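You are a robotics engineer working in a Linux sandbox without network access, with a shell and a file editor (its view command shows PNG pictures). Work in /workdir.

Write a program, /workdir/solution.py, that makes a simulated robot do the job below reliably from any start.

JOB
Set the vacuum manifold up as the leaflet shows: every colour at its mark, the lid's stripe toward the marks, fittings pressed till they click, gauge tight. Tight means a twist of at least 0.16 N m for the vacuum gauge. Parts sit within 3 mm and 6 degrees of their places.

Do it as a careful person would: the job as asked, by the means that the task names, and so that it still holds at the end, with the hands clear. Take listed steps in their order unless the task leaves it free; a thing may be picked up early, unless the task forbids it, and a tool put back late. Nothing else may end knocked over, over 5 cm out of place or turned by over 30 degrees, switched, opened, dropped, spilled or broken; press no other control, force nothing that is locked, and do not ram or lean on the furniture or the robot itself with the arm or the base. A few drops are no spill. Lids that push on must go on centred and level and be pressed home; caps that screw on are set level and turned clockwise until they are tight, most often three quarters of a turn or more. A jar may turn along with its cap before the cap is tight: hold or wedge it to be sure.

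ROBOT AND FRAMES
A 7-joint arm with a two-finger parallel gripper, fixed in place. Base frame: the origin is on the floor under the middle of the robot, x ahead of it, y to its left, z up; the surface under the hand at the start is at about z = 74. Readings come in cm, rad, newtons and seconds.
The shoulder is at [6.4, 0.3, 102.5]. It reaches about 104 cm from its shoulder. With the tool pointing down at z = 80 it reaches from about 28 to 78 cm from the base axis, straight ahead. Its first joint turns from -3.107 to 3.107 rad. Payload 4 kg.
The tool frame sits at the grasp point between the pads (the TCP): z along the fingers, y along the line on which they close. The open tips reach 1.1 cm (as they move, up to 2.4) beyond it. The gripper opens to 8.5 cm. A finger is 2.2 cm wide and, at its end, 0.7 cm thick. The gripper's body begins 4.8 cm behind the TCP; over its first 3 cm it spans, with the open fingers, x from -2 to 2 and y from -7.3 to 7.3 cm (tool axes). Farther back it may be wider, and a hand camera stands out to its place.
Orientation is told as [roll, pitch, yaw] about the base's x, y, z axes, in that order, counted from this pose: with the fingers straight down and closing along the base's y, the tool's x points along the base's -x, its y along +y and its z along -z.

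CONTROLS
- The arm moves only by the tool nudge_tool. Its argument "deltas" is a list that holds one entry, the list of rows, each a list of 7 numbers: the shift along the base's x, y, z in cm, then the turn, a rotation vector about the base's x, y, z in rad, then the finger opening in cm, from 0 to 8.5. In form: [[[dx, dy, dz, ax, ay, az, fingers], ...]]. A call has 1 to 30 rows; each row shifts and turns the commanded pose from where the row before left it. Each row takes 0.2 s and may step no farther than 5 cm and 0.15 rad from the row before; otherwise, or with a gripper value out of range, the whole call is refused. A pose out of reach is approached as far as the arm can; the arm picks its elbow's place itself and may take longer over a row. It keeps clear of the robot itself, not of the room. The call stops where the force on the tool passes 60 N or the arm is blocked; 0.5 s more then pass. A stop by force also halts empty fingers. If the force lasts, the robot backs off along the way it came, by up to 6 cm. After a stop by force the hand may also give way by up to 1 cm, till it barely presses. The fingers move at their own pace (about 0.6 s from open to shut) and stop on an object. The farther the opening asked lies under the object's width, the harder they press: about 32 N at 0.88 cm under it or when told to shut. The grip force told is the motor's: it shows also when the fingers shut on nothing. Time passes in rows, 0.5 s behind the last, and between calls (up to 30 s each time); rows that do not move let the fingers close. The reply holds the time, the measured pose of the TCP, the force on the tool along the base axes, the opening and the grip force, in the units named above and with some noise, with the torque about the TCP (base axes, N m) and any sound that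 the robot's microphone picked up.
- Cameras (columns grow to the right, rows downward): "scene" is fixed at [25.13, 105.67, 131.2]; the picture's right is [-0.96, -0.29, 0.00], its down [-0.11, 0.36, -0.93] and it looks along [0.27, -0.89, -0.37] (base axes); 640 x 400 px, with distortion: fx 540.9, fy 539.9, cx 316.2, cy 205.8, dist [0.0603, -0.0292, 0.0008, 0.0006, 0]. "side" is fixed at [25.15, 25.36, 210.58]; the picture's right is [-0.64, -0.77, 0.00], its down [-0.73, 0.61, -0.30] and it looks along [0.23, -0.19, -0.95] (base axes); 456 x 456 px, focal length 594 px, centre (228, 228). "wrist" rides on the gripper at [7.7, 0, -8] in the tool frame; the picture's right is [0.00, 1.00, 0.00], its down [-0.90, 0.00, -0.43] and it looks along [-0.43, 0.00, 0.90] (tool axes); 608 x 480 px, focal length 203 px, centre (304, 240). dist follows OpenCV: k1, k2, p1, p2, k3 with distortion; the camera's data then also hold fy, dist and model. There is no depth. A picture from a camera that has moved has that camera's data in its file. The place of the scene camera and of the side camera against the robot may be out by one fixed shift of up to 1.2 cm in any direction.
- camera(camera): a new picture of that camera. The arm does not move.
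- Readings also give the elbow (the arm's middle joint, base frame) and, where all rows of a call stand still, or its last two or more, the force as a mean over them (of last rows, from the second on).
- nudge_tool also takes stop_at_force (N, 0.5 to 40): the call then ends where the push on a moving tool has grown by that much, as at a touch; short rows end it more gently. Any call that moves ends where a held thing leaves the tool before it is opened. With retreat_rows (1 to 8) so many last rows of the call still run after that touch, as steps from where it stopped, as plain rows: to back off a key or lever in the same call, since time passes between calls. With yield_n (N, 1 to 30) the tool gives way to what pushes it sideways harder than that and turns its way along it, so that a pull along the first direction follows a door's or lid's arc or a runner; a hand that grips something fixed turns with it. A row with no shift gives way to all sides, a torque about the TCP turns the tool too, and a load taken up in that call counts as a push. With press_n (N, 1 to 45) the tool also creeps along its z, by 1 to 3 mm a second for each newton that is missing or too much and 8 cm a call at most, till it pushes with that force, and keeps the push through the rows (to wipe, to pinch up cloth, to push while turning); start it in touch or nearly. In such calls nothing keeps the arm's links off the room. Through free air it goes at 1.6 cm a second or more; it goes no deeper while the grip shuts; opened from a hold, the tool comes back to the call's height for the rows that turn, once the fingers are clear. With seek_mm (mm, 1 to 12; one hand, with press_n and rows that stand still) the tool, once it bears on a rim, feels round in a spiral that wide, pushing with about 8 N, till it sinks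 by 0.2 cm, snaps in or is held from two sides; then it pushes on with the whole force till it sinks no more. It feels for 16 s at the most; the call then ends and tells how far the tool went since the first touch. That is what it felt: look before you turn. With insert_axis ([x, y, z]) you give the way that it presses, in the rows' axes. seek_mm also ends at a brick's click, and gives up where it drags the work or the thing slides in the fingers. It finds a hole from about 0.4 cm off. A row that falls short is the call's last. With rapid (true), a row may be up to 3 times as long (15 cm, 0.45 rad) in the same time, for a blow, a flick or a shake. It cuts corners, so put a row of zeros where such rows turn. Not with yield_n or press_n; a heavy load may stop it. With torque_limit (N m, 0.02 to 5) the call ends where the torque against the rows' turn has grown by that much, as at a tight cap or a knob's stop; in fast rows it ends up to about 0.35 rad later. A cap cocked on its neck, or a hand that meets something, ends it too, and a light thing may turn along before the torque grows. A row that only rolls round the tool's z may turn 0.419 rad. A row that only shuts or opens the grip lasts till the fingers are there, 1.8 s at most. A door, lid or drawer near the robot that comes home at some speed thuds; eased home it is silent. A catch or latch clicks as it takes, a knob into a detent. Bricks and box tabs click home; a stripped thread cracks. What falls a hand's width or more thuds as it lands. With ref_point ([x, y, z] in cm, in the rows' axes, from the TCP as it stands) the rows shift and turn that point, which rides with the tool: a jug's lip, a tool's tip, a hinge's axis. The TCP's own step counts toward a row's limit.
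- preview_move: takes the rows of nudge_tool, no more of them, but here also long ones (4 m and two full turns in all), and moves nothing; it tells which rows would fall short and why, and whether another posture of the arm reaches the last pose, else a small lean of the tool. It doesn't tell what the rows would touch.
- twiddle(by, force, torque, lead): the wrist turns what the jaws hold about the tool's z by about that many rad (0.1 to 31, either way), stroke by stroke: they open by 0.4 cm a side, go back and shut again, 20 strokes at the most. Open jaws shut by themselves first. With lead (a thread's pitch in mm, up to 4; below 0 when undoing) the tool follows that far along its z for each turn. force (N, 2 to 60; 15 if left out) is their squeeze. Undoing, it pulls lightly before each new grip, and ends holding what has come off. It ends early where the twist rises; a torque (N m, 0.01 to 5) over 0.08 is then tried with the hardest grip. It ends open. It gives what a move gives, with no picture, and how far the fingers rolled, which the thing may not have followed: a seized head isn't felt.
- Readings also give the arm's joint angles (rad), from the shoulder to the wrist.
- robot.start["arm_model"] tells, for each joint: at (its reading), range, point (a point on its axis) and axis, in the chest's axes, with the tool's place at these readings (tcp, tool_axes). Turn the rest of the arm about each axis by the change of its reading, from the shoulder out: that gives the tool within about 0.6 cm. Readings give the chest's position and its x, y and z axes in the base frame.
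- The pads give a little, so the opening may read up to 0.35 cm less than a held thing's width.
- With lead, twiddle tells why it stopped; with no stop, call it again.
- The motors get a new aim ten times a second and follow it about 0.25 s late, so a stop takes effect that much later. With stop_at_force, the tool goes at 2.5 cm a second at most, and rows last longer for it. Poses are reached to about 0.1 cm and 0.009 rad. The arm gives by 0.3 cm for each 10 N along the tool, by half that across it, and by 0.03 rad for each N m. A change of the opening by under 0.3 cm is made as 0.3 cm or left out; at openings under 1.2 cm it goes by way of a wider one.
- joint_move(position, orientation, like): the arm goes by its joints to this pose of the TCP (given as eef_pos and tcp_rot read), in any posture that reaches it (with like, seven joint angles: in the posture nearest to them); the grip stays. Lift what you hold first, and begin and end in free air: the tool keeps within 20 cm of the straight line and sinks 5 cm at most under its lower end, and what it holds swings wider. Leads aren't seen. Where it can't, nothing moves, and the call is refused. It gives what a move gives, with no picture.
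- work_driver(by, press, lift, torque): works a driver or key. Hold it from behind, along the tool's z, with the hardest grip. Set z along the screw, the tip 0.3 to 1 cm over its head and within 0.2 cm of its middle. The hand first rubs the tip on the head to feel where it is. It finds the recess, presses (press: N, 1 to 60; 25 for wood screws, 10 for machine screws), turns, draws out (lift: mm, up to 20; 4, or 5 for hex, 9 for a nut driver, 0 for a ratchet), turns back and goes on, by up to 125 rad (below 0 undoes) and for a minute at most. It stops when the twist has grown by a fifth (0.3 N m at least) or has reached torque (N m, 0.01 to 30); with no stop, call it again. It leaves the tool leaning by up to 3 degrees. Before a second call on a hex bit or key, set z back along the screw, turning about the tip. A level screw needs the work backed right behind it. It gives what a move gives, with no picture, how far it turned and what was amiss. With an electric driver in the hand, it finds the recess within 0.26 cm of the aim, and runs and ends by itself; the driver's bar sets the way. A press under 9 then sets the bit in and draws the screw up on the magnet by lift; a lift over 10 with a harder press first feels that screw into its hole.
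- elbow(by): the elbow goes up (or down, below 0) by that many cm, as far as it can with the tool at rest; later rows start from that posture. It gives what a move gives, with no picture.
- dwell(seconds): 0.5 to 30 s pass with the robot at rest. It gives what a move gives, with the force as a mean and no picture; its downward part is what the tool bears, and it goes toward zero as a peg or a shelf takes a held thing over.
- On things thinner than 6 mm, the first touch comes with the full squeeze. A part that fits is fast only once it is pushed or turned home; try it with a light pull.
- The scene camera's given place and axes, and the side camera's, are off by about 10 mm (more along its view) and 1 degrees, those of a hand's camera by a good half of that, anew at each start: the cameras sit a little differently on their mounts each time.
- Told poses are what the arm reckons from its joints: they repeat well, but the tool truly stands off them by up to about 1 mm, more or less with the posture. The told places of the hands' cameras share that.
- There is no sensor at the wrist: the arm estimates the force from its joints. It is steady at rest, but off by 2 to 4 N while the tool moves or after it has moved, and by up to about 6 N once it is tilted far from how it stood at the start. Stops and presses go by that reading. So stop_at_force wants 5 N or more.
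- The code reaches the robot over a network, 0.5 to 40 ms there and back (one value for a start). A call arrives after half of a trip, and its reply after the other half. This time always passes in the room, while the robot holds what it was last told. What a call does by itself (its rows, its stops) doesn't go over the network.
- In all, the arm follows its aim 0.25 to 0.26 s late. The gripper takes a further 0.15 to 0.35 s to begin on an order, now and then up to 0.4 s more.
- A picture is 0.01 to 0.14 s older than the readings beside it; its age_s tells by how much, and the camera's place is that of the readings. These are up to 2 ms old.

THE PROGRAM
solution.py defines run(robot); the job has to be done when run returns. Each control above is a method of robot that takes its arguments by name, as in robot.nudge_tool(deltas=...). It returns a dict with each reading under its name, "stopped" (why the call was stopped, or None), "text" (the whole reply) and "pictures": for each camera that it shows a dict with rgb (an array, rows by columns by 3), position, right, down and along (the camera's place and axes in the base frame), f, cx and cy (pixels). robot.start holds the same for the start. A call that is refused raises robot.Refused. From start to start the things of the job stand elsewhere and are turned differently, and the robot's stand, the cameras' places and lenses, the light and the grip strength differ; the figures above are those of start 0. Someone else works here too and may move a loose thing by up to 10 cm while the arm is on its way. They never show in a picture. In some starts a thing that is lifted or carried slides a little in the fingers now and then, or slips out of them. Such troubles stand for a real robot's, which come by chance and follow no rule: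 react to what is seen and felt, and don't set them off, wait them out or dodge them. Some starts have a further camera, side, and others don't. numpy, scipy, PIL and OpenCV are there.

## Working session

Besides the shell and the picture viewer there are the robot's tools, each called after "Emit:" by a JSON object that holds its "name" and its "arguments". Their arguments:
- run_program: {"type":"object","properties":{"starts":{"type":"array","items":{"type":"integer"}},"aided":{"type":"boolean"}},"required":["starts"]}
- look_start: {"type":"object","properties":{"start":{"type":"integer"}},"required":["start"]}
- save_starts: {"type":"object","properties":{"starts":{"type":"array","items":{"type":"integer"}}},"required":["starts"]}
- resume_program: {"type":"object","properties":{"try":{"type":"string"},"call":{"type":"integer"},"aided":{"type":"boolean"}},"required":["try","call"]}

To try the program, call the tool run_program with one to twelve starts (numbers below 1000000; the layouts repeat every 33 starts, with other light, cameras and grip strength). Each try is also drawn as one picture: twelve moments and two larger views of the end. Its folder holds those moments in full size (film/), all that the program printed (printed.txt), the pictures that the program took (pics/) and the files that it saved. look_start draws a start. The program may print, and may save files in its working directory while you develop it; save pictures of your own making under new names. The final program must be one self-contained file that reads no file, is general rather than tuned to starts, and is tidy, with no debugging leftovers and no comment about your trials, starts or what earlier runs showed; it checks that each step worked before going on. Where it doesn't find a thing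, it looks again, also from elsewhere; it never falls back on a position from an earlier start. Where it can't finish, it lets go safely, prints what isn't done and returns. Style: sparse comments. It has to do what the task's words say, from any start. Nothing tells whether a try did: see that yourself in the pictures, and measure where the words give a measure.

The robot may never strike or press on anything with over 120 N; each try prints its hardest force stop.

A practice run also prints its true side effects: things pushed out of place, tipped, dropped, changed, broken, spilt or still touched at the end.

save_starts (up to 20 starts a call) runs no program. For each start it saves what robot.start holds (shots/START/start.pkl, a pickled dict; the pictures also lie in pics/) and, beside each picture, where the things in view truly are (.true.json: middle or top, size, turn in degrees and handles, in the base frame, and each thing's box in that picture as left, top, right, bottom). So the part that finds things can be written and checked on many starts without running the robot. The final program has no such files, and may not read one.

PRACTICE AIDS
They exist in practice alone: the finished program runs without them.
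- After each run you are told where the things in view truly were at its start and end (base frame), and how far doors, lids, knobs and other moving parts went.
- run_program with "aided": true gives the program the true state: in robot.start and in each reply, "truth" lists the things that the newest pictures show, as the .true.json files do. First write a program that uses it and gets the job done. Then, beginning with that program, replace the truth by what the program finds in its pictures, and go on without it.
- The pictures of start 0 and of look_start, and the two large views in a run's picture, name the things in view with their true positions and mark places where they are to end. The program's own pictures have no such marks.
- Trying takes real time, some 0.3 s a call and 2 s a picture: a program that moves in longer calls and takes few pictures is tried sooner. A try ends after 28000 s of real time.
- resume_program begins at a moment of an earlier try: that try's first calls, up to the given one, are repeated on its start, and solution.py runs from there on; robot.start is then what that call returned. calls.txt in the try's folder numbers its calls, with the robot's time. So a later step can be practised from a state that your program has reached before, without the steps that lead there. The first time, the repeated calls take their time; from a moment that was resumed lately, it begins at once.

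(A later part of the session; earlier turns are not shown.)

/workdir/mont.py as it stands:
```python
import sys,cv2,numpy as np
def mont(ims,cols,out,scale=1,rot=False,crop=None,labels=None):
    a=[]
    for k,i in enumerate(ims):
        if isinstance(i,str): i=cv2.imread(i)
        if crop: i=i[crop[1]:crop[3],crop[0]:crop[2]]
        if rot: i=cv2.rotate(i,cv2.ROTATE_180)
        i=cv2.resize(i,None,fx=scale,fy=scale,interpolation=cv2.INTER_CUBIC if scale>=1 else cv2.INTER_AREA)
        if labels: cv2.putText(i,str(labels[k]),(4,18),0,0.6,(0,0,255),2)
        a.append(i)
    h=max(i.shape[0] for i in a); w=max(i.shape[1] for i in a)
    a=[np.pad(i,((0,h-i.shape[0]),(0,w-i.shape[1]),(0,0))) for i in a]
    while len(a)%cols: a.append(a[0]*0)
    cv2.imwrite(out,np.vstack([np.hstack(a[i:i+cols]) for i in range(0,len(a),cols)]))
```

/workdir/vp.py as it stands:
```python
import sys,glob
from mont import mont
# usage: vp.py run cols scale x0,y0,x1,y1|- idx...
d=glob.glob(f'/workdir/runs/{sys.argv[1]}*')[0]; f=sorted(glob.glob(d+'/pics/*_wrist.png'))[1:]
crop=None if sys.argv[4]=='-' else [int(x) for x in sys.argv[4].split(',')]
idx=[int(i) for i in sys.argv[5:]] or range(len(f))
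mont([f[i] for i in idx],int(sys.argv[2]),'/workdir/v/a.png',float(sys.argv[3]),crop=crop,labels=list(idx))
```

Emit:
{"name": "run_program", "arguments": {"starts": [2,15,22,25,28,31,0,12]}}

```text
start 2: the program ran to its end; ended at 41 s after 32 calls; force stops 0; side effects: blank plug on the floor; picture: runs/010_start2/film.png
truly, at the start (base frame, cm): manifold tank middle [60.8, 5.9, 79.1], turned -102.0 degrees; collection rack middle [65.9, -32.9, 78.9], turned 3.0 degrees; manifold lid middle [54.8, -24.7, 76.4], turned 3.0 degrees; red collection tube middle [61.7, 39.7, 79.2], turned -90.0 degrees; yellow collection tube middle [61.7, 27.1, 79.2], turned -90.0 degrees; green collection tube middle [61.7, 35.5, 79.2], turned -90.0 degrees; blue collection tube middle [61.7, 43.9, 79.2], turned -90.0 degrees; purple collection tube middle [61.7, 31.3, 79.2], turned -90.0 degrees; red stopcock middle [39.0, 39.8, 74.5], turned 179.0 degrees; red filter column middle [49.8, 39.2, 75.9], turned -32.0 degrees; yellow stopcock middle [56.4, 32.8, 75.8], turned -40.0 degrees; yellow filter column middle [53.7, 43.9, 78.9], turned -90.0 degrees; green stopcock middle [48.7, 45.3, 75.6], turned 66.0 degrees; green filter column middle [35.9, 31.1, 74.8], turned -4.0 degrees; blanking plug middle [48.0, -0.8, 74.6], turned 38.0 degrees; blue stopcock middle [48.7, 30.5, 75.6], turned 93.0 degrees
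truly, at the end (base frame, cm): manifold tank middle [55.7, 8.2, 79.1], turned -122.0 degrees; collection rack middle [65.9, -32.9, 78.9], turned 3.0 degrees; manifold lid middle [54.8, -24.7, 76.4], turned 3.0 degrees; red collection tube middle [61.7, 40.0, 79.2], turned -89.0 degrees; yellow collection tube middle [61.8, 27.4, 79.2], turned -89.0 degrees; green collection tube middle [61.7, 35.8, 79.2], turned -89.0 degrees; blue collection tube middle [61.6, 44.2, 79.2], turned -89.0 degrees; purple collection tube middle [61.8, 31.6, 79.2], turned -89.0 degrees; red stopcock middle [39.0, 39.8, 74.5], turned 179.0 degrees; red filter column middle [49.8, 39.4, 75.9], turned -32.0 degrees; yellow stopcock middle [56.4, 33.1, 75.8], turned -39.0 degrees; yellow filter column middle [53.6, 44.1, 78.9], turned -89.0 degrees; green stopcock middle [48.6, 45.5, 75.6], turned 66.0 degrees; green filter column middle [35.9, 31.1, 74.8], turned -4.0 degrees; blue stopcock middle [48.7, 30.6, 75.6], turned 94.0 degrees; blue filter column middle [56.9, 42.5, 75.9], turned 166.0 degrees
jump True t 8.1 [ 52.03  -0.02 101.97] err [ 0.03 -0.02 -0.03] 0.004 F [2.9 3.1 1.1] op 8.53 0.0  [ 0.02  0.22  0.02  1.73 -0.    0.94  0.01]
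tank [61.365  9.294 72.902] -102.46818591474366
go 1 plan 2.17 dq 0.02 [ 0.014 -0.058 -0.058] None
go 1 plan 1.35 dq 0.03 [0.969 1.195 1.13 ] None
go 1 plan 3.03 dq 0.1 [-0.031 -0.035 -0.03 ] None
go 1 plan 1.74 dq 0.03 [0.053 0.022 0.023] None
go 1 plan 2.60 dq 0.02 [-0.001  0.115  0.072] None
cal [61.758  9.002 73.897] -102.16012219534927 3 0.11180812512409787 [ 8.263  0.36  -9.04 ] [ 0.005  0.001 -0.007]
go 1 plan 1.11 dq 0.03 [0.043 0.174 0.04 ] None
go 1 plan 0.89 dq 0.01 [0.018 0.173 0.04 ] None
go 1 plan 0.65 dq 0.02 [0.007 0.112 0.06 ] None
go 1 plan 0.78 dq 0.02 [0.007 0.146 0.   ] None
go 1 plan 0.54 dq 0.01 [0.07  0.172 0.02 ] None
go 1 plan 0.69 dq 0.01 [-0.036  0.15  -0.02 ] None
go 1 plan 1.57 dq 0.03 [0.037 0.219 0.08 ] None
go 1 plan 0.76 dq 0.03 [0.033 0.201 0.05 ] None
go 1 plan 0.93 dq 0.03 [-0.031  0.266  0.04 ] None
go 1 plan 0.71 dq 0.03 [-0.03   0.268  0.03 ] None
real 38.49973750114441

start 15: the program ran to its end; ended at 31 s after 24 calls; force stops 0; side effects: none; picture: runs/010_start15/film.png
truly, at the start (base frame, cm): manifold tank middle [73.0, -15.0, 79.1], turned -98.0 degrees; collection rack middle [87.8, -49.8, 78.7], turned -137.0 degrees; manifold lid middle [69.6, -49.6, 76.4], turned -84.0 degrees; red collection tube middle [76.7, 19.7, 79.2], turned -90.0 degrees; yellow collection tube middle [76.7, 7.1, 79.2], turned -90.0 degrees; green collection tube middle [76.7, 15.5, 79.2], turned -90.0 degrees; blue collection tube middle [76.7, 23.9, 79.2], turned -90.0 degrees; purple collection tube middle [76.7, 11.3, 79.2], turned -90.0 degrees; red stopcock middle [51.0, 12.0, 74.5], turned -159.0 degrees; red filter column middle [64.8, 21.5, 75.9], turned -135.0 degrees; yellow stopcock middle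 [57.0, 21.6, 75.6], turned -46.0 degrees; yellow filter column middle [56.1, 7.1, 75.9], turned -46.0 degrees; green stopcock middle [60.4, 23.9, 77.1], turned -90.0 degrees; green filter column middle [72.2, 22.8, 75.9], turned 159.0 degrees; blanking plug middle [59.4, -22.2, 74.6], turned -36.0 degrees; blue stopcock middle [58.7, 14.8, 75.7], turned 0.0 degrees
truly, at the end (base frame, cm): manifold tank middle [73.0, -15.0, 79.1], turned -98.0 degrees; collection rack middle [87.8, -49.8, 78.7], turned -137.0 degrees; manifold lid middle [69.6, -49.6, 76.4], turned -84.0 degrees; red collection tube middle [76.7, 19.7, 79.2], turned -90.0 degrees; yellow collection tube middle [76.7, 7.1, 79.2], turned -90.0 degrees; green collection tube middle [76.7, 15.5, 79.2], turned -90.0 degrees; blue collection tube middle [76.7, 23.9, 79.2], turned -90.0 degrees; purple collection tube middle [76.7, 11.3, 79.2], turned -90.0 degrees; red stopcock middle [51.0, 12.0, 74.5], turned -159.0 degrees; red filter column middle [64.8, 21.5, 75.9], turned -135.0 degrees; yellow stopcock middle [57.0, 21.6, 75.6], turned -46.0 degrees; yellow filter column middle [56.1, 7.1, 75.9], turned -46.0 degrees; green stopcock middle [60.4, 23.9, 77.1], turned -90.0 degrees; green filter column middle [72.2, 22.8, 75.9], turned 159.0 degrees; blanking plug middle [59.4, -22.2, 74.6], turned -36.0 degrees; blue stopcock middle [58.7, 14.8, 75.7], turned 0.0 degrees
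jump True t 7.9 [ 52.04   0.   101.97] err [ 0.04  0.   -0.03] 0.005 F [ 0.7 -0.9  0.1] op 8.51 0.1  [-0.04  0.22 -0.04  1.73  0.02  0.94 -0.02]
tank [ 74.011 -11.88   74.041] -97.58636617254967
go 1 plan 1.91 dq 0.06 [-0.135 -0.026 -0.116] None
go 1 plan 1.01 dq 0.03 [-0.08  -0.034  0.021] None
no way [67.55  -0.786 86.119]
no way [70.566 -5.224 89.256]
no way [ 61.057 -11.286  80.141]
no way [ 60.97  -11.286  81.137]
no way [ 60.883 -11.286  82.133]
no way [ 60.796 -11.286  83.129]
no way [ 60.709 -11.286  84.126]
no way [ 60.622 -11.286  85.122]
no way [ 60.534 -11.286  86.118]
no way [ 60.447 -11.286  87.114]
cal [ 73.841 -11.747  73.971] -97.83307203351787 3 0.17869756919833285 [ 7.701  0.257 -8.193] [-0.004 -0.011 -0.003]
no way [64.325  3.64  96.   ]
go 1 plan 1.24 dq 0.02 [-0.155 -0.002  0.04 ] None
go 1 plan 0.80 dq 0.01 [-0.161 -0.037  0.   ] None
go 1 plan 0.82 dq 0.01 [-0.116 -0.073  0.04 ] None
go 1 plan 0.56 dq 0.02 [-0.121 -0.112  0.   ] None
go 1 plan 0.74 dq 0.02 [-0.069 -0.116 -0.07 ] None
go 1 plan 0.59 dq 0.01 [-0.097 -0.116 -0.05 ] None
go 1 plan 1.84 dq 0.01 [-0.14   0.052  0.136] None
go 1 plan 0.86 dq 0.01 [-0.201  0.028 -0.01 ] None
go 1 plan 0.87 dq 0.02 [-0.162 -0.054 -0.04 ] None
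real 25.28391933441162

start 22: the program ran to its end; ended at 46 s after 32 calls; force stops 0; side effects: none; picture: runs/010_start22/film.png
truly, at the start (base frame, cm): manifold tank middle [63.5, -5.7, 79.1], turned -88.0 degrees; collection rack middle [77.3, -42.9, 78.8], turned -172.0 degrees; manifold lid middle [60.8, -38.5, 76.4], turned -88.0 degrees; red collection tube middle [66.7, 29.7, 79.2], turned -90.0 degrees; yellow collection tube middle [66.7, 17.1, 79.2], turned -90.0 degrees; green collection tube middle [66.7, 25.5, 79.2], turned -90.0 degrees; blue collection tube middle [66.7, 33.9, 79.2], turned -90.0 degrees; purple collection tube middle [66.7, 21.3, 79.2], turned -90.0 degrees; red stopcock middle [53.3, 19.9, 75.6], turned 164.0 degrees; red filter column middle [61.4, 24.9, 75.9], turned 176.0 degrees; yellow stopcock middle [60.5, 38.2, 74.6], turned 123.0 degrees; yellow filter column middle [55.1, 27.0, 75.9], turned -176.0 degrees; green stopcock middle [44.6, 20.0, 74.5], turned -5.0 degrees; green filter column middle [58.7, 21.3, 78.9], turned -90.0 degrees; blanking plug middle [42.2, -16.2, 74.6], turned -111.0 degrees; blue stopcock middle [57.2, 39.4, 74.5], turned 47.0 degrees
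truly, at the end (base frame, cm): manifold tank middle [63.5, -5.7, 79.1], turned -88.0 degrees; collection rack middle [77.3, -42.9, 78.8], turned -172.0 degrees; manifold lid middle [60.8, -38.5, 76.4], turned -88.0 degrees; red collection tube middle [66.7, 29.7, 79.2], turned -90.0 degrees; yellow collection tube middle [66.7, 17.1, 79.2], turned -90.0 degrees; green collection tube middle [66.7, 25.5, 79.2], turned -90.0 degrees; blue collection tube middle [66.7, 33.9, 79.2], turned -90.0 degrees; purple collection tube middle [66.7, 21.3, 79.2], turned -90.0 degrees; red stopcock middle [53.3, 19.9, 75.6], turned 164.0 degrees; red filter column middle [61.4, 24.9, 75.9], turned 176.0 degrees; yellow stopcock middle [60.5, 38.2, 74.6], turned 123.0 degrees; yellow filter column middle [55.1, 27.0, 75.9], turned -176.0 degrees; green stopcock middle [44.6, 20.0, 74.5], turned -5.0 degrees; green filter column middle [58.7, 21.3, 78.9], turned -90.0 degrees; blanking plug middle [42.2, -16.2, 74.6], turned -111.0 degrees; blue stopcock middle [57.2, 39.4, 74.5], turned 47.0 degrees
jump True t 7.2 [ 51.99   0.04 102.  ] err [-0.01  0.04  0.  ] 0.007 F [ 0.   1.3 -2. ] op 8.53 0.0  [-0.    0.22 -0.    1.73  0.    0.94  0.  ]
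tank [63.895 -2.563 74.238] -88.15748735888178
go 1 plan 1.59 dq 0.01 [-0.032 -0.135  0.007] None
go 1 plan 1.31 dq 0.02 [-0.038 -0.113  0.104] None
go 3 plan 2.35 dq 0.24 [-0.098 -0.083  0.094] None
go 1 plan 1.29 dq 0.03 [0.007 0.035 0.117] None
go 2 plan 2.16 dq 0.02 [0.025 0.027 0.063] None
cal [63.79  -2.54  73.943] -88.09436088925703 6 0.1840907273681083 [ 7.752 -0.145 -7.539] [-0.008  0.004 -0.002]
go 1 plan 1.34 dq 0.02 [0.001 0.062 0.1  ] None
go 1 plan 1.12 dq 0.01 [0.028 0.015 0.15 ] None
go 1 plan 0.95 dq 0.01 [0.062 0.158 0.   ] None
go 1 plan 0.60 dq 0.02 [0.09  0.063 0.07 ] None
go 1 plan 0.54 dq 0.02 [0.122 0.069 0.04 ] None
go 1 plan 0.81 dq 0.02 [0.06  0.056 0.06 ] None
go 1 plan 1.67 dq 0.02 [0.173 0.252 0.06 ] None
go 1 plan 1.13 dq 0.02 [0.044 0.064 0.17 ] None
go 1 plan 0.76 dq 0.03 [0.081 0.197 0.21 ] None
go 1 plan 0.94 dq 0.02 [ 0.132  0.074 -0.01 ] None
real 35.563252449035645

start 25: the program ran to its end; ended at 43 s after 32 calls; force stops 0; side effects: none; picture: runs/010_start25/film.png
truly, at the start (base frame, cm): manifold tank middle [66.9, 1.5, 79.1], turned 93.0 degrees; collection rack middle [76.3, -32.5, 78.8], turned -146.0 degrees; manifold lid middle [59.2, -28.4, 76.4], turned -89.0 degrees; red collection tube middle [66.7, 34.7, 79.2], turned -90.0 degrees; yellow collection tube middle [66.7, 22.1, 79.2], turned -90.0 degrees; green collection tube middle [66.7, 30.5, 79.2], turned -90.0 degrees; blue collection tube middle [66.7, 38.9, 79.2], turned -90.0 degrees; purple collection tube middle [66.7, 26.3, 79.2], turned -90.0 degrees; red stopcock middle [67.2, 44.2, 74.5], turned 117.0 degrees; red filter column middle [55.3, 36.6, 75.9], turned 150.0 degrees; yellow stopcock middle [46.5, 27.4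, 75.6], turned 56.0 degrees; yellow filter column middle [60.7, 41.9, 75.9], turned 135.0 degrees; green stopcock middle [53.0, 31.9, 75.7], turned 147.0 degrees; green filter column middle [61.6, 25.9, 75.9], turned 167.0 degrees; blanking plug middle [48.7, -13.2, 74.6], turned 160.0 degrees; blue stopcock middle [54.7, 23.6, 75.6], turned -12.0 degrees
truly, at the end (base frame, cm): manifold tank middle [66.9, 1.5, 79.1], turned 93.0 degrees; collection rack middle [76.3, -32.5, 78.8], turned -146.0 degrees; manifold lid middle [59.2, -28.4, 76.4], turned -89.0 degrees; red collection tube middle [66.7, 34.7, 79.2], turned -90.0 degrees; yellow collection tube middle [66.7, 22.1, 79.2], turned -90.0 degrees; green collection tube middle [66.7, 30.5, 79.2], turned -90.0 degrees; blue collection tube middle [66.7, 38.9, 79.2], turned -90.0 degrees; purple collection tube middle [66.7, 26.3, 79.2], turned -90.0 degrees; red stopcock middle [67.2, 44.2, 74.5], turned 117.0 degrees; red filter column middle [55.3, 36.6, 75.9], turned 150.0 degrees; yellow stopcock middle [46.5, 27.4, 75.6], turned 56.0 degrees; yellow filter column middle [60.7, 41.9, 75.9], turned 135.0 degrees; green stopcock middle [53.0, 31.9, 75.7], turned 147.0 degrees; green filter column middle [61.6, 25.9, 75.9], turned 167.0 degrees; blanking plug middle [48.7, -13.2, 74.6], turned 160.0 degrees; blue stopcock middle [54.7, 23.6, 75.6], turned -12.0 degrees
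jump True t 7.7 [ 51.97   0.04 102.  ] err [-0.03  0.04  0.  ] 0.002 F [-0.5 -1.2 -0.8] op 8.5 0.0  [ 0.03  0.22  0.04  1.73 -0.01  0.94  0.01]
tank [66.82  -1.767 74.891] 92.9309368193161
go 1 plan 1.63 dq 0.02 [ 0.031 -0.025 -0.056] None
go 1 plan 0.91 dq 0.02 [-0.024 -0.013  0.091] None
go 3 plan 2.07 dq 0.02 [-0.024  0.107  0.001] None
go 3 plan 1.73 dq 0.02 [-0.05   0.114 -0.026] None
go 1 plan 1.70 dq 0.01 [0.018 0.177 0.056] None
cal [66.785 -1.521 73.977] 92.80658343432533 6 0.2700417736691646 [ 7.754 -0.183 -7.223] [-0.008 -0.001 -0.001]
go 1 plan 0.90 dq 0.0 [-0.036  0.178  0.09 ] None
go 1 plan 0.65 dq 0.02 [0.016 0.165 0.03 ] None
go 1 plan 0.72 dq 0.01 [0.026 0.126 0.04 ] None
go 1 plan 0.58 dq 0.01 [-0.006  0.039 -0.04 ] None
go 1 plan 0.76 dq 0.01 [0.071 0.088 0.02 ] None
go 1 plan 0.52 dq 0.01 [0.039 0.174 0.03 ] None
go 1 plan 1.75 dq 0.01 [ 0.02   0.143 -0.04 ] None
go 1 plan 1.41 dq 0.01 [0.135 0.262 0.016] None
go 1 plan 1.06 dq 0.01 [-0.039  0.131  0.05 ] None
go 1 plan 0.65 dq 0.02 [-0.057  0.18   0.01 ] None
real 36.14739680290222

start 28: the program ran to its end; ended at 44 s after 32 calls; force stops 0; side effects: none; picture: runs/010_start28/film.png
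truly, at the start (base frame, cm): manifold tank middle [54.9, 5.9, 79.1], turned 72.0 degrees; collection rack middle [55.6, -29.3, 79.0], turned 90.0 degrees; manifold lid middle [47.4, -26.3, 76.4], turned -92.0 degrees; red collection tube middle [56.7, 39.7, 79.2], turned -90.0 degrees; yellow collection tube middle [56.7, 27.1, 79.2], turned -90.0 degrees; green collection tube middle [56.7, 35.5, 79.2], turned -90.0 degrees; blue collection tube middle [56.7, 43.9, 79.2], turned -90.0 degrees; purple collection tube middle [56.7, 31.3, 79.2], turned -90.0 degrees; red stopcock middle [53.5, 42.6, 75.6], turned -47.0 degrees; red filter column middle [45.3, 43.4, 75.9], turned 175.0 degrees; yellow stopcock middle [52.5, 46.3, 75.6], turned -34.0 degrees; yellow filter column middle [45.5, 26.6, 75.8], turned -23.0 degrees; green stopcock middle [37.5, 44.3, 75.6], turned -123.0 degrees; green filter column middle [37.0, 33.0, 75.8], turned -141.0 degrees; blanking plug middle [38.0, -14.4, 75.7], turned 1.0 degrees; blue stopcock middle [52.4, 30.7, 75.6], turned 168.0 degrees
truly, at the end (base frame, cm): manifold tank middle [54.9, 5.9, 79.1], turned 72.0 degrees; collection rack middle [55.6, -29.3, 79.0], turned 90.0 degrees; manifold lid middle [47.4, -26.3, 76.4], turned -92.0 degrees; red collection tube middle [56.7, 39.7, 79.2], turned -90.0 degrees; yellow collection tube middle [56.7, 27.1, 79.2], turned -90.0 degrees; green collection tube middle [56.7, 35.5, 79.2], turned -90.0 degrees; blue collection tube middle [56.7, 43.9, 79.2], turned -90.0 degrees; purple collection tube middle [56.7, 31.3, 79.2], turned -90.0 degrees; red stopcock middle [53.5, 42.6, 75.6], turned -47.0 degrees; red filter column middle [45.3, 43.4, 75.9], turned 175.0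 degrees; yellow stopcock middle [52.5, 46.3, 75.6], turned -34.0 degrees; yellow filter column middle [45.5, 26.6, 75.8], turned -23.0 degrees; green stopcock middle [37.5, 44.3, 75.6], turned -123.0 degrees; green filter column middle [37.0, 33.0, 75.8], turned -141.0 degrees; blanking plug middle [38.0, -14.4, 75.7], turned 1.0 degrees; blue stopcock middle [52.4, 30.7, 75.6], turned 168.0 degrees
jump True t 7.5 [ 51.95   0.04 101.96] err [-0.05  0.04 -0.04] 0.005 F [-0.4  0.8 -1.3] op 8.53 0.1  [ 0.02  0.22  0.03  1.73 -0.01  0.94  0.02]
tank [54.063  2.774 73.136] 71.4013632904355
go 1 plan 1.86 dq 0.01 [ 0.117 -0.131 -0.002] None
go 1 plan 1.30 dq 0.01 [ 0.042 -0.079  0.035] None
go 3 plan 2.41 dq 0.19 [ 0.072 -0.069  0.065] None
go 1 plan 1.41 dq 0.03 [0.076 0.119 0.079] None
go 1 plan 1.82 dq 0.02 [0.134 0.111 0.12 ] None
cal [53.682  2.968 74.035] 71.34516026780679 6 0.16651107801508064 [ 7.777 -0.446 -8.951] [-0.006  0.006  0.003]
go 1 plan 1.14 dq 0.02 [0.107 0.062 0.13 ] None
go 1 plan 0.99 dq 0.01 [0.182 0.06  0.12 ] None
go 1 plan 0.67 dq 0.01 [0.143 0.029 0.21 ] None
go 1 plan 0.78 dq 0.02 [0.145 0.084 0.1  ] None
go 1 plan 0.61 dq 0.02 [0.179 0.05  0.1  ] None
go 1 plan 0.84 dq 0.02 [0.104 0.103 0.08 ] None
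go 1 plan 1.52 dq 0.02 [0.07  0.185 0.04 ] None
go 1 plan 0.72 dq 0.02 [0.102 0.157 0.07 ] None
go 1 plan 1.35 dq 0.03 [0.014 0.136 0.05 ] None
go 1 plan 0.73 dq 0.03 [0.02  0.127 0.14 ] None
real 34.33856010437012

start 31: the program ran to its end; ended at 43 s after 32 calls; force stops 0; side effects: none; picture: runs/010_start31/film.png
truly, at the start (base frame, cm): manifold tank middle [61.1, -11.1, 79.1], turned -92.0 degrees; collection rack middle [70.5, -44.5, 78.8], turned 129.0 degrees; manifold lid middle [54.7, -43.9, 76.4], turned -80.0 degrees; red collection tube middle [61.7, 24.7, 79.2], turned -90.0 degrees; yellow collection tube middle [61.7, 12.1, 79.2], turned -90.0 degrees; green collection tube middle [61.7, 20.5, 79.2], turned -90.0 degrees; blue collection tube middle [61.7, 28.9, 79.2], turned -90.0 degrees; purple collection tube middle [61.7, 16.3, 79.2], turned -90.0 degrees; red stopcock middle [51.1, 16.8, 75.6], turned -4.0 degrees; red filter column middle [50.4, 11.7, 75.9], turned 24.0 degrees; yellow stopcock middle [42.7, 19.8, 75.6], turned 39.0 degrees; yellow filter column middle [57.6, 19.5, 75.9], turned -176.0 degrees; green stopcock middle [38.4, 32.0, 74.5], turned -157.0 degrees; green filter column middle [42.7, 14.2, 75.9], turned 172.0 degrees; blanking plug middle [40.3, -22.6, 74.6], turned 52.0 degrees; blue stopcock middle [49.0, 25.1, 75.6], turned -129.0 degrees
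truly, at the end (base frame, cm): manifold tank middle [61.1, -11.1, 79.1], turned -92.0 degrees; collection rack middle [70.5, -44.5, 78.8], turned 129.0 degrees; manifold lid middle [54.7, -43.9, 76.4], turned -80.0 degrees; red collection tube middle [61.7, 24.7, 79.2], turned -90.0 degrees; yellow collection tube middle [61.7, 12.1, 79.2], turned -90.0 degrees; green collection tube middle [61.7, 20.5, 79.2], turned -90.0 degrees; blue collection tube middle [61.7, 28.9, 79.2], turned -90.0 degrees; purple collection tube middle [61.7, 16.3, 79.2], turned -90.0 degrees; red stopcock middle [51.1, 16.8, 75.6], turned -4.0 degrees; red filter column middle [50.4, 11.7, 75.9], turned 24.0 degrees; yellow stopcock middle [42.7, 19.8, 75.6], turned 39.0 degrees; yellow filter column middle [57.6, 19.5, 75.9], turned -176.0 degrees; green stopcock middle [38.4, 32.0, 74.5], turned -157.0 degrees; green filter column middle [42.7, 14.2, 75.9], turned 172.0 degrees; blanking plug middle [40.3, -22.6, 74.6], turned 52.0 degrees; blue stopcock middle [49.0, 25.1, 75.6], turned -129.0 degrees
jump True t 7.5 [ 51.99   0.01 102.08] err [-0.01  0.01  0.08] 0.004 F [-1.3  0.7  0.3] op 8.53 0.0  [ 0.01  0.22  0.01  1.73 -0.    0.95  0.01]
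tank [61.089 -8.183 74.407] -92.02309556446852
go 1 plan 1.85 dq 0.01 [ 0.003  0.052 -0.173] None
go 1 plan 0.98 dq 0.01 [-0.002  0.045 -0.116] None
go 3 plan 2.39 dq 0.23 [-0.022  0.125 -0.106] None
go 1 plan 1.21 dq 0.02 [ 0.032  0.122 -0.102] None
go 2 plan 2.61 dq 0.02 [ 0.     0.195 -0.107] None
cal [61.495 -7.916 73.978] -91.906722019401 6 0.1977112564791334 [ 8.117 -0.195 -7.415] [-0.004 -0.001 -0.001]
go 1 plan 1.34 dq 0.02 [ 0.018  0.215 -0.1  ] None
go 1 plan 0.75 dq 0.01 [ 0.044  0.174 -0.15 ] None
go 1 plan 0.89 dq 0.02 [ 0.013  0.156 -0.1  ] None
go 1 plan 0.66 dq 0.02 [ 0.001  0.129 -0.13 ] None
go 1 plan 0.74 dq 0.02 [ 0.06   0.188 -0.15 ] None
go 1 plan 0.70 dq 0.01 [-0.019  0.216 -0.16 ] None
go 1 plan 1.68 dq 0.02 [ 0.059  0.189 -0.11 ] None
go 1 plan 1.35 dq 0.02 [ 0.114  0.228 -0.084] None
go 1 plan 1.00 dq 0.03 [ 0.013  0.164 -0.18 ] None
go 1 plan 0.65 dq 0.03 [ 0.003  0.158 -0.13 ] None
real 37.700557708740234

start 0: the program ran to its end; ended at 42 s after 32 calls; force stops 0; side effects: none; picture: runs/010_start0/film.png
truly, at the start (base frame, cm): manifold tank middle [70.7, -9.4, 79.1], turned -94.0 degrees; collection rack middle [71.8, -41.3, 79.0], turned 79.0 degrees; manifold lid middle [63.7, -44.2, 76.4], turned -94.0 degrees; red collection tube middle [71.7, 24.7, 79.2], turned -90.0 degrees; yellow collection tube middle [71.7, 12.1, 79.2], turned -90.0 degrees; green collection tube middle [71.7, 20.5, 79.2], turned -90.0 degrees; blue collection tube middle [71.7, 28.9, 79.2], turned -90.0 degrees; purple collection tube middle [71.7, 16.3, 79.2], turned -90.0 degrees; red stopcock middle [48.8, 20.8, 74.5], turned -149.0 degrees; red filter column middle [49.0, 28.2, 75.5], turned -108.0 degrees; yellow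 stopcock middle [53.1, 18.2, 75.6], turned -45.0 degrees; yellow filter column middle [66.5, 13.4, 75.9], turned 12.0 degrees; green stopcock middle [68.1, 22.1, 75.6], turned 59.0 degrees; green filter column middle [67.9, 29.9, 75.8], turned -173.0 degrees; blanking plug middle [51.6, -22.0, 74.6], turned -13.0 degrees; blue stopcock middle [48.6, 13.8, 74.5], turned -173.0 degrees
truly, at the end (base frame, cm): manifold tank middle [70.7, -9.4, 79.1], turned -94.0 degrees; collection rack middle [71.8, -41.3, 79.0], turned 79.0 degrees; manifold lid middle [63.7, -44.2, 76.4], turned -94.0 degrees; red collection tube middle [71.7, 24.7, 79.2], turned -90.0 degrees; yellow collection tube middle [71.7, 12.1, 79.2], turned -90.0 degrees; green collection tube middle [71.7, 20.5, 79.2], turned -90.0 degrees; blue collection tube middle [71.7, 28.9, 79.2], turned -90.0 degrees; purple collection tube middle [71.7, 16.3, 79.2], turned -90.0 degrees; red stopcock middle [48.8, 20.8, 74.5], turned -149.0 degrees; red filter column middle [49.0, 28.2, 75.5], turned -108.0 degrees; yellow stopcock middle [53.1, 18.2, 75.6], turned -45.0 degrees; yellow filter column middle [66.5, 13.4, 75.9], turned 12.0 degrees; green stopcock middle [68.1, 22.1, 75.6], turned 59.0 degrees; green filter column middle [67.9, 29.9, 75.8], turned -173.0 degrees; blanking plug middle [51.6, -22.0, 74.6], turned -13.0 degrees; blue stopcock middle [48.6, 13.8, 74.5], turned -173.0 degrees
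jump True t 7.4 [ 52.02  -0.02 101.96] err [ 0.02 -0.02 -0.04] 0.004 F [ 0.7 -0.1  1.8] op 8.53 0.0  [ 0.02  0.22  0.04  1.73 -0.02  0.94  0.02]
tank [71.41  -6.493 74.214] -94.71287320970184
go 1 plan 2.07 dq 0.03 [ 0.04  -0.079  0.03 ] None
go 1 plan 1.33 dq 0.02 [0.035 0.013 0.147] None
go 3 plan 2.33 dq 0.07 [0.005 0.023 0.067] None
go 1 plan 1.20 dq 0.02 [0.059 0.101 0.13 ] None
go 2 plan 2.91 dq 0.02 [0.077 0.093 0.036] None
cal [71.134 -6.261 74.004] -94.06861079049831 6 0.15980459717256207 [ 7.418 -0.3   -7.914] [-0.003  0.007 -0.008]
go 1 plan 1.13 dq 0.02 [0.075 0.134 0.08 ] None
go 1 plan 0.98 dq 0.01 [0.056 0.099 0.03 ] None
go 1 plan 0.73 dq 0.01 [0.027 0.116 0.08 ] None
go 1 plan 0.52 dq 0.01 [0.031 0.101 0.08 ] None
go 1 plan 0.70 dq 0.03 [0.067 0.11  0.05 ] None
go 1 plan 0.68 dq 0.01 [0.056 0.025 0.02 ] None
go 1 plan 2.15 dq 0.02 [-0.021  0.169 -0.01 ] None
go 1 plan 0.90 dq 0.02 [0.073 0.139 0.001] None
go 1 plan 0.80 dq 0.02 [0.048 0.177 0.03 ] None
go 1 plan 0.64 dq 0.02 [0.008 0.191 0.04 ] None
real 37.26154375076294

start 12: the program ran to its end; ended at 44 s after 32 calls; force stops 0; side effects: none; picture: runs/010_start12/film.png
truly, at the start (base frame, cm): manifold tank middle [59.8, -10.0, 79.1], turned -100.0 degrees; collection rack middle [69.6, -46.3, 78.9], turned -29.0 degrees; manifold lid middle [54.0, -42.9, 76.4], turned -92.0 degrees; red collection tube middle [61.8, 24.8, 79.2], turned -96.0 degrees; yellow collection tube middle [60.5, 12.3, 79.2], turned -96.0 degrees; green collection tube middle [61.4, 20.6, 79.2], turned -96.0 degrees; blue collection tube middle [62.3, 29.0, 79.2], turned -96.0 degrees; purple collection tube middle [60.9, 16.5, 79.2], turned -96.0 degrees; red stopcock middle [62.8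, 34.1, 74.5], turned 69.0 degrees; red filter column middle [57.0, 32.7, 75.8], turned 137.0 degrees; yellow stopcock middle [48.8, 21.5, 75.6], turned -72.0 degrees; yellow filter column middle [57.7, 25.0, 75.9], turned 153.0 degrees; green stopcock middle [56.1, 14.3, 75.6], turned 142.0 degrees; green filter column middle [37.7, 22.0, 74.8], turned -169.0 degrees; blanking plug middle [48.2, -18.8, 74.6], turned -92.0 degrees; blue stopcock middle [40.8, 25.7, 75.6], turned 116.0 degrees
truly, at the end (base frame, cm): manifold tank middle [59.8, -10.0, 79.1], turned -100.0 degrees; collection rack middle [69.6, -46.3, 78.9], turned -29.0 degrees; manifold lid middle [54.0, -42.9, 76.4], turned -92.0 degrees; red collection tube middle [61.8, 24.8, 79.2], turned -96.0 degrees; yellow collection tube middle [60.5, 12.3, 79.2], turned -96.0 degrees; green collection tube middle [61.4, 20.6, 79.2], turned -96.0 degrees; blue collection tube middle [62.3, 29.0, 79.2], turned -96.0 degrees; purple collection tube middle [60.9, 16.5, 79.2], turned -96.0 degrees; red stopcock middle [62.8, 34.1, 74.5], turned 69.0 degrees; red filter column middle [57.0, 32.7, 75.8], turned 137.0 degrees; yellow stopcock middle [48.8, 21.5, 75.6], turned -72.0 degrees; yellow filter column middle [57.7, 25.0, 75.9], turned 153.0 degrees; green stopcock middle [56.1, 14.3, 75.6], turned 142.0 degrees; green filter column middle [37.7, 22.0, 74.8], turned -169.0 degrees; blanking plug middle [48.2, -18.8, 74.6], turned -92.0 degrees; blue stopcock middle [40.8, 25.7, 75.6], turned 116.0 degrees
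jump True t 6.6 [ 52.05  -0.06 101.97] err [ 0.05 -0.06 -0.03] 0.002 F [ 0.9  0.5 -0.2] op 8.52 0.0  [ 0.    0.22  0.01  1.73 -0.01  0.94  0.01]
tank [60.884 -6.931 74.153] -100.4012616663488
go 1 plan 1.76 dq 0.01 [0.027 0.036 0.042] None
go 1 plan 1.04 dq 0.01 [-0.068  0.018  0.049] None
go 1 plan 1.98 dq 0.13 [-0.058  0.168  0.009] None
go 1 plan 1.27 dq 0.03 [-0.034  0.176  0.072] None
go 2 plan 1.92 dq 0.01 [ 0.055  0.218 -0.013] None
cal [60.777 -6.879 73.963] -100.1176977087942 6 0.22686382553762957 [ 7.59  -0.024 -7.588] [-0.003  0.002 -0.005]
go 1 plan 1.52 dq 0.02 [0.045 0.222 0.03 ] None
go 1 plan 1.49 dq 0.03 [ 0.085  0.151 -0.01 ] None
go 1 plan 0.94 dq 0.01 [ 0.026  0.211 -0.06 ] None
go 1 plan 0.69 dq 0.02 [-0.018  0.181 -0.08 ] None
go 1 plan 0.94 dq 0.02 [-0.055  0.283  0.04 ] None
go 1 plan 0.80 dq 0.02 [-0.019  0.195  0.03 ] None
go 1 plan 1.63 dq 0.03 [0.074 0.35  0.06 ] None
go 1 plan 0.80 dq 0.05 [-0.042  0.286 -0.09 ] None
go 1 plan 1.09 dq 0.03 [-0.06   0.147 -0.02 ] None
go 1 plan 0.59 dq 0.03 [-0.037  0.201  0.02 ] None
real 35.75160098075867
```

```bash
cd /workdir; grep -h "cal\|real\|no way" runs/01[0-7]*/printed.txt; cat runs/010*/printed.txt
```

```text
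cal [71.134 -6.261 74.004] -94.06861079049831 6 0.15980459717256207 [ 7.418 -0.3   -7.914] [-0.003  0.007 -0.008]
real 37.26154375076294
cal [60.777 -6.879 73.963] -100.1176977087942 6 0.22686382553762957 [ 7.59  -0.024 -7.588] [-0.003  0.002 -0.005]
real 35.75160098075867
no way [67.55  -0.786 86.119]
no way [70.566 -5.224 89.256]
no way [ 61.057 -11.286  80.141]
no way [ 60.97  -11.286  81.137]
no way [ 60.883 -11.286  82.133]
no way [ 60.796 -11.286  83.129]
no way [ 60.709 -11.286  84.126]
no way [ 60.622 -11.286  85.122]
no way [ 60.534 -11.286  86.118]
no way [ 60.447 -11.286  87.114]
cal [ 73.841 -11.747  73.971] -97.83307203351787 3 0.17869756919833285 [ 7.701  0.257 -8.193] [-0.004 -0.011 -0.003]
no way [64.325  3.64  96.   ]
real 25.28391933441162
cal [61.758  9.002 73.897] -102.16012219534927 3 0.11180812512409787 [ 8.263  0.36  -9.04 ] [ 0.005  0.001 -0.007]
real 38.49973750114441
cal [63.79  -2.54  73.943] -88.09436088925703 6 0.1840907273681083 [ 7.752 -0.145 -7.539] [-0.008  0.004 -0.002]
real 35.563252449035645
cal [66.785 -1.521 73.977] 92.80658343432533 6 0.2700417736691646 [ 7.754 -0.183 -7.223] [-0.008 -0.001 -0.001]
real 36.14739680290222
cal [53.682  2.968 74.035] 71.34516026780679 6 0.16651107801508064 [ 7.777 -0.446 -8.951] [-0.006  0.006  0.003]
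real 34.33856010437012
cal [61.495 -7.916 73.978] -91.906722019401 6 0.1977112564791334 [ 8.117 -0.195 -7.415] [-0.004 -0.001 -0.001]
real 37.700557708740234
jump True t 7.4 [ 52.02  -0.02 101.96] err [ 0.02 -0.02 -0.04] 0.004 F [ 0.7 -0.1  1.8] op 8.53 0.0  [ 0.02  0.22  0.04  1.73 -0.02  0.94  0.02]
tank [71.41  -6.493 74.214] -94.71287320970184
go 1 plan 2.07 dq 0.03 [ 0.04  -0.079  0.03 ] None
go 1 plan 1.33 dq 0.02 [0.035 0.013 0.147] None
go 3 plan 2.33 dq 0.07 [0.005 0.023 0.067] None
go 1 plan 1.20 dq 0.02 [0.059 0.101 0.13 ] None
go 2 plan 2.91 dq 0.02 [0.077 0.093 0.036] None
cal [71.134 -6.261 74.004] -94.06861079049831 6 0.15980459717256207 [ 7.418 -0.3   -7.914] [-0.003  0.007 -0.008]
go 1 plan 1.13 dq 0.02 [0.075 0.134 0.08 ] None
go 1 plan 0.98 dq 0.01 [0.056 0.099 0.03 ] None
go 1 plan 0.73 dq 0.01 [0.027 0.116 0.08 ] None
go 1 plan 0.52 dq 0.01 [0.031 0.101 0.08 ] None
go 1 plan 0.70 dq 0.03 [0.067 0.11  0.05 ] None
go 1 plan 0.68 dq 0.01 [0.056 0.025 0.02 ] None
go 1 plan 2.15 dq 0.02 [-0.021  0.169 -0.01 ] None
go 1 plan 0.90 dq 0.02 [0.073 0.139 0.001] None
go 1 plan 0.80 dq 0.02 [0.048 0.177 0.03 ] None
go 1 plan 0.64 dq 0.02 [0.008 0.191 0.04 ] None
real 37.26154375076294
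jump True t 6.6 [ 52.05  -0.06 101.97] err [ 0.05 -0.06 -0.03] 0.002 F [ 0.9  0.5 -0.2] op 8.52 0.0  [ 0.    0.22  0.01  1.73 -0.01  0.94  0.01]
tank [60.884 -6.931 74.153] -100.4012616663488
go 1 plan 1.76 dq 0.01 [0.027 0.036 0.042] None
go 1 plan 1.04 dq 0.01 [-0.068  0.018  0.049] None
go 1 plan 1.98 dq 0.13 [-0.058  0.168  0.009] None
go 1 plan 1.27 dq 0.03 [-0.034  0.176  0.072] None
go 2 plan 1.92 dq 0.01 [ 0.055  0.218 -0.013] None
cal [60.777 -6.879 73.963] -100.1176977087942 6 0.22686382553762957 [ 7.59  -0.024 -7.588] [-0.003  0.002 -0.005]
go 1 plan 1.52 dq 0.02 [0.045 0.222 0.03 ] None
go 1 plan 1.49 dq 0.03 [ 0.085  0.151 -0.01 ] None
go 1 plan 0.94 dq 0.01 [ 0.026  0.211 -0.06 ] None
go 1 plan 0.69 dq 0.02 [-0.018  0.181 -0.08 ] None
go 1 plan 0.94 dq 0.02 [-0.055  0.283  0.04 ] None
go 1 plan 0.80 dq 0.02 [-0.019  0.195  0.03 ] None
go 1 plan 1.63 dq 0.03 [0.074 0.35  0.06 ] None
go 1 plan 0.80 dq 0.05 [-0.042  0.286 -0.09 ] None
go 1 plan 1.09 dq 0.03 [-0.06   0.147 -0.02 ] None
go 1 plan 0.59 dq 0.03 [-0.037  0.201  0.02 ] None
real 35.75160098075867
jump True t 7.9 [ 52.04   0.   101.97] err [ 0.04  0.   -0.03] 0.005 F [ 0.7 -0.9  0.1] op 8.51 0.1  [-0.04  0.22 -0.04  1.73  0.02  0.94 -0.02]
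tank [ 74.011 -11.88   74.041] -97.58636617254967
go 1 plan 1.91 dq 0.06 [-0.135 -0.026 -0.116] None
go 1 plan 1.01 dq 0.03 [-0.08  -0.034  0.021] None
no way [67.55  -0.786 86.119]
no way [70.566 -5.224 89.256]
no way [ 61.057 -11.286  80.141]
no way [ 60.97  -11.286  81.137]
no way [ 60.883 -11.286  82.133]
no way [ 60.796 -11.286  83.129]
no way [ 60.709 -11.286  84.126]
no way [ 60.622 -11.286  85.122]
no way [ 60.534 -11.286  86.118]
no way [ 60.447 -11.286  87.114]
cal [ 73.841 -11.747  73.971] -97.83307203351787 3 0.17869756919833285 [ 7.701  0.257 -8.193] [-0.004 -0.011 -0.003]
no way [64.325  3.64  96.   ]
go 1 plan 1.24 dq 0.02 [-0.155 -0.002  0.04 ] None
go 1 plan 0.80 dq 0.01 [-0.161 -0.037  0.   ] None
go 1 plan 0.82 dq 0.01 [-0.116 -0.073  0.04 ] None
go 1 plan 0.56 dq 0.02 [-0.121 -0.112  0.   ] None
go 1 plan 0.74 dq 0.02 [-0.069 -0.116 -0.07 ] None
go 1 plan 0.59 dq 0.01 [-0.097 -0.116 -0.05 ] None
go 1 plan 1.84 dq 0.01 [-0.14   0.052  0.136] None
go 1 plan 0.86 dq 0.01 [-0.201  0.028 -0.01 ] None
go 1 plan 0.87 dq 0.02 [-0.162 -0.054 -0.04 ] None
real 25.28391933441162
jump True t 8.1 [ 52.03  -0.02 101.97] err [ 0.03 -0.02 -0.03] 0.004 F [2.9 3.1 1.1] op 8.53 0.0  [ 0.02  0.22  0.02  1.73 -0.    0.94  0.01]
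tank [61.365  9.294 72.902] -102.46818591474366
go 1 plan 2.17 dq 0.02 [ 0.014 -0.058 -0.058] None
go 1 plan 1.35 dq 0.03 [0.969 1.195 1.13 ] None
go 1 plan 3.03 dq 0.1 [-0.031 -0.035 -0.03 ] None
go 1 plan 1.74 dq 0.03 [0.053 0.022 0.023] None
go 1 plan 2.60 dq 0.02 [-0.001  0.115  0.072] None
cal [61.758  9.002 73.897] -102.16012219534927 3 0.11180812512409787 [ 8.263  0.36  -9.04 ] [ 0.005  0.001 -0.007]
go 1 plan 1.11 dq 0.03 [0.043 0.174 0.04 ] None
go 1 plan 0.89 dq 0.01 [0.018 0.173 0.04 ] None
go 1 plan 0.65 dq 0.02 [0.007 0.112 0.06 ] None
go 1 plan 0.78 dq 0.02 [0.007 0.146 0.   ] None
go 1 plan 0.54 dq 0.01 [0.07  0.172 0.02 ] None
go 1 plan 0.69 dq 0.01 [-0.036  0.15  -0.02 ] None
go 1 plan 1.57 dq 0.03 [0.037 0.219 0.08 ] None
go 1 plan 0.76 dq 0.03 [0.033 0.201 0.05 ] None
go 1 plan 0.93 dq 0.03 [-0.031  0.266  0.04 ] None
go 1 plan 0.71 dq 0.03 [-0.03   0.268  0.03 ] None
real 38.49973750114441
jump True t 7.2 [ 51.99   0.04 102.  ] err [-0.01  0.04  0.  ] 0.007 F [ 0.   1.3 -2. ] op 8.53 0.0  [-0.    0.22 -0.    1.73  0.    0.94  0.  ]
tank [63.895 -2.563 74.238] -88.15748735888178
go 1 plan 1.59 dq 0.01 [-0.032 -0.135  0.007] None
go 1 plan 1.31 dq 0.02 [-0.038 -0.113  0.104] None
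go 3 plan 2.35 dq 0.24 [-0.098 -0.083  0.094] None
go 1 plan 1.29 dq 0.03 [0.007 0.035 0.117] None
go 2 plan 2.16 dq 0.02 [0.025 0.027 0.063] None
cal [63.79  -2.54  73.943] -88.09436088925703 6 0.1840907273681083 [ 7.752 -0.145 -7.539] [-0.008  0.004 -0.002]
go 1 plan 1.34 dq 0.02 [0.001 0.062 0.1  ] None
go 1 plan 1.12 dq 0.01 [0.028 0.015 0.15 ] None
go 1 plan 0.95 dq 0.01 [0.062 0.158 0.   ] None
go 1 plan 0.60 dq 0.02 [0.09  0.063 0.07 ] None
go 1 plan 0.54 dq 0.02 [0.122 0.069 0.04 ] None
go 1 plan 0.81 dq 0.02 [0.06  0.056 0.06 ] None
go 1 plan 1.67 dq 0.02 [0.173 0.252 0.06 ] None
go 1 plan 1.13 dq 0.02 [0.044 0.064 0.17 ] None
go 1 plan 0.76 dq 0.03 [0.081 0.197 0.21 ] None
go 1 plan 0.94 dq 0.02 [ 0.132  0.074 -0.01 ] None
real 35.563252449035645
jump True t 7.7 [ 51.97   0.04 102.  ] err [-0.03  0.04  0.  ] 0.002 F [-0.5 -1.2 -0.8] op 8.5 0.0  [ 0.03  0.22  0.04  1.73 -0.01  0.94  0.01]
tank [66.82  -1.767 74.891] 92.9309368193161
go 1 plan 1.63 dq 0.02 [ 0.031 -0.025 -0.056] None
go 1 plan 0.91 dq 0.02 [-0.024 -0.013  0.091] None
go 3 plan 2.07 dq 0.02 [-0.024  0.107  0.001] None
go 3 plan 1.73 dq 0.02 [-0.05   0.114 -0.026] None
go 1 plan 1.70 dq 0.01 [0.018 0.177 0.056] None
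cal [66.785 -1.521 73.977] 92.80658343432533 6 0.2700417736691646 [ 7.754 -0.183 -7.223] [-0.008 -0.001 -0.001]
go 1 plan 0.90 dq 0.0 [-0.036  0.178  0.09 ] None
go 1 plan 0.65 dq 0.02 [0.016 0.165 0.03 ] None
go 1 plan 0.72 dq 0.01 [0.026 0.126 0.04 ] None
go 1 plan 0.58 dq 0.01 [-0.006  0.039 -0.04 ] None
go 1 plan 0.76 dq 0.01 [0.071 0.088 0.02 ] None
go 1 plan 0.52 dq 0.01 [0.039 0.174 0.03 ] None
go 1 plan 1.75 dq 0.01 [ 0.02   0.143 -0.04 ] None
go 1 plan 1.41 dq 0.01 [0.135 0.262 0.016] None
go 1 plan 1.06 dq 0.01 [-0.039  0.131  0.05 ] None
go 1 plan 0.65 dq 0.02 [-0.057  0.18   0.01 ] None
real 36.14739680290222
jump True t 7.5 [ 51.95   0.04 101.96] err [-0.05  0.04 -0.04] 0.005 F [-0.4  0.8 -1.3] op 8.53 0.1  [ 0.02  0.22  0.03  1.73 -0.01  0.94  0.02]
tank [54.063  2.774 73.136] 71.4013632904355
go 1 plan 1.86 dq 0.01 [ 0.117 -0.131 -0.002] None
go 1 plan 1.30 dq 0.01 [ 0.042 -0.079  0.035] None
go 3 plan 2.41 dq 0.19 [ 0.072 -0.069  0.065] None
go 1 plan 1.41 dq 0.03 [0.076 0.119 0.079] None
go 1 plan 1.82 dq 0.02 [0.134 0.111 0.12 ] None
cal [53.682  2.968 74.035] 71.34516026780679 6 0.16651107801508064 [ 7.777 -0.446 -8.951] [-0.006  0.006  0.003]
go 1 plan 1.14 dq 0.02 [0.107 0.062 0.13 ] None
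go 1 plan 0.99 dq 0.01 [0.182 0.06  0.12 ] None
go 1 plan 0.67 dq 0.01 [0.143 0.029 0.21 ] None
go 1 plan 0.78 dq 0.02 [0.145 0.084 0.1  ] None
go 1 plan 0.61 dq 0.02 [0.179 0.05  0.1  ] None
go 1 plan 0.84 dq 0.02 [0.104 0.103 0.08 ] None
go 1 plan 1.52 dq 0.02 [0.07  0.185 0.04 ] None
go 1 plan 0.72 dq 0.02 [0.102 0.157 0.07 ] None
go 1 plan 1.35 dq 0.03 [0.014 0.136 0.05 ] None
go 1 plan 0.73 dq 0.03 [0.02  0.127 0.14 ] None
real 34.33856010437012
jump True t 7.5 [ 51.99   0.01 102.08] err [-0.01  0.01  0.08] 0.004 F [-1.3  0.7  0.3] op 8.53 0.0  [ 0.01  0.22  0.01  1.73 -0.    0.95  0.01]
tank [61.089 -8.183 74.407] -92.02309556446852
go 1 plan 1.85 dq 0.01 [ 0.003  0.052 -0.173] None
go 1 plan 0.98 dq 0.01 [-0.002  0.045 -0.116] None
go 3 plan 2.39 dq 0.23 [-0.022  0.125 -0.106] None
go 1 plan 1.21 dq 0.02 [ 0.032  0.122 -0.102] None
go 2 plan 2.61 dq 0.02 [ 0.     0.195 -0.107] None
cal [61.495 -7.916 73.978] -91.906722019401 6 0.1977112564791334 [ 8.117 -0.195 -7.415] [-0.004 -0.001 -0.001]
go 1 plan 1.34 dq 0.02 [ 0.018  0.215 -0.1  ] None
go 1 plan 0.75 dq 0.01 [ 0.044  0.174 -0.15 ] None
go 1 plan 0.89 dq 0.02 [ 0.013  0.156 -0.1  ] None
go 1 plan 0.66 dq 0.02 [ 0.001  0.129 -0.13 ] None
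go 1 plan 0.74 dq 0.02 [ 0.06   0.188 -0.15 ] None
go 1 plan 0.70 dq 0.01 [-0.019  0.216 -0.16 ] None
go 1 plan 1.68 dq 0.02 [ 0.059  0.189 -0.11 ] None
go 1 plan 1.35 dq 0.02 [ 0.114  0.228 -0.084] None
go 1 plan 1.00 dq 0.03 [ 0.013  0.164 -0.18 ] None
go 1 plan 0.65 dq 0.03 [ 0.003  0.158 -0.13 ] None
real 37.700557708740234
```

```bash
cd /workdir; python3 vp.py 010_start31 3 0.85 0,0,608,380 0 6 7 8 9 10 12 13 14
```

```text
(no output)
```

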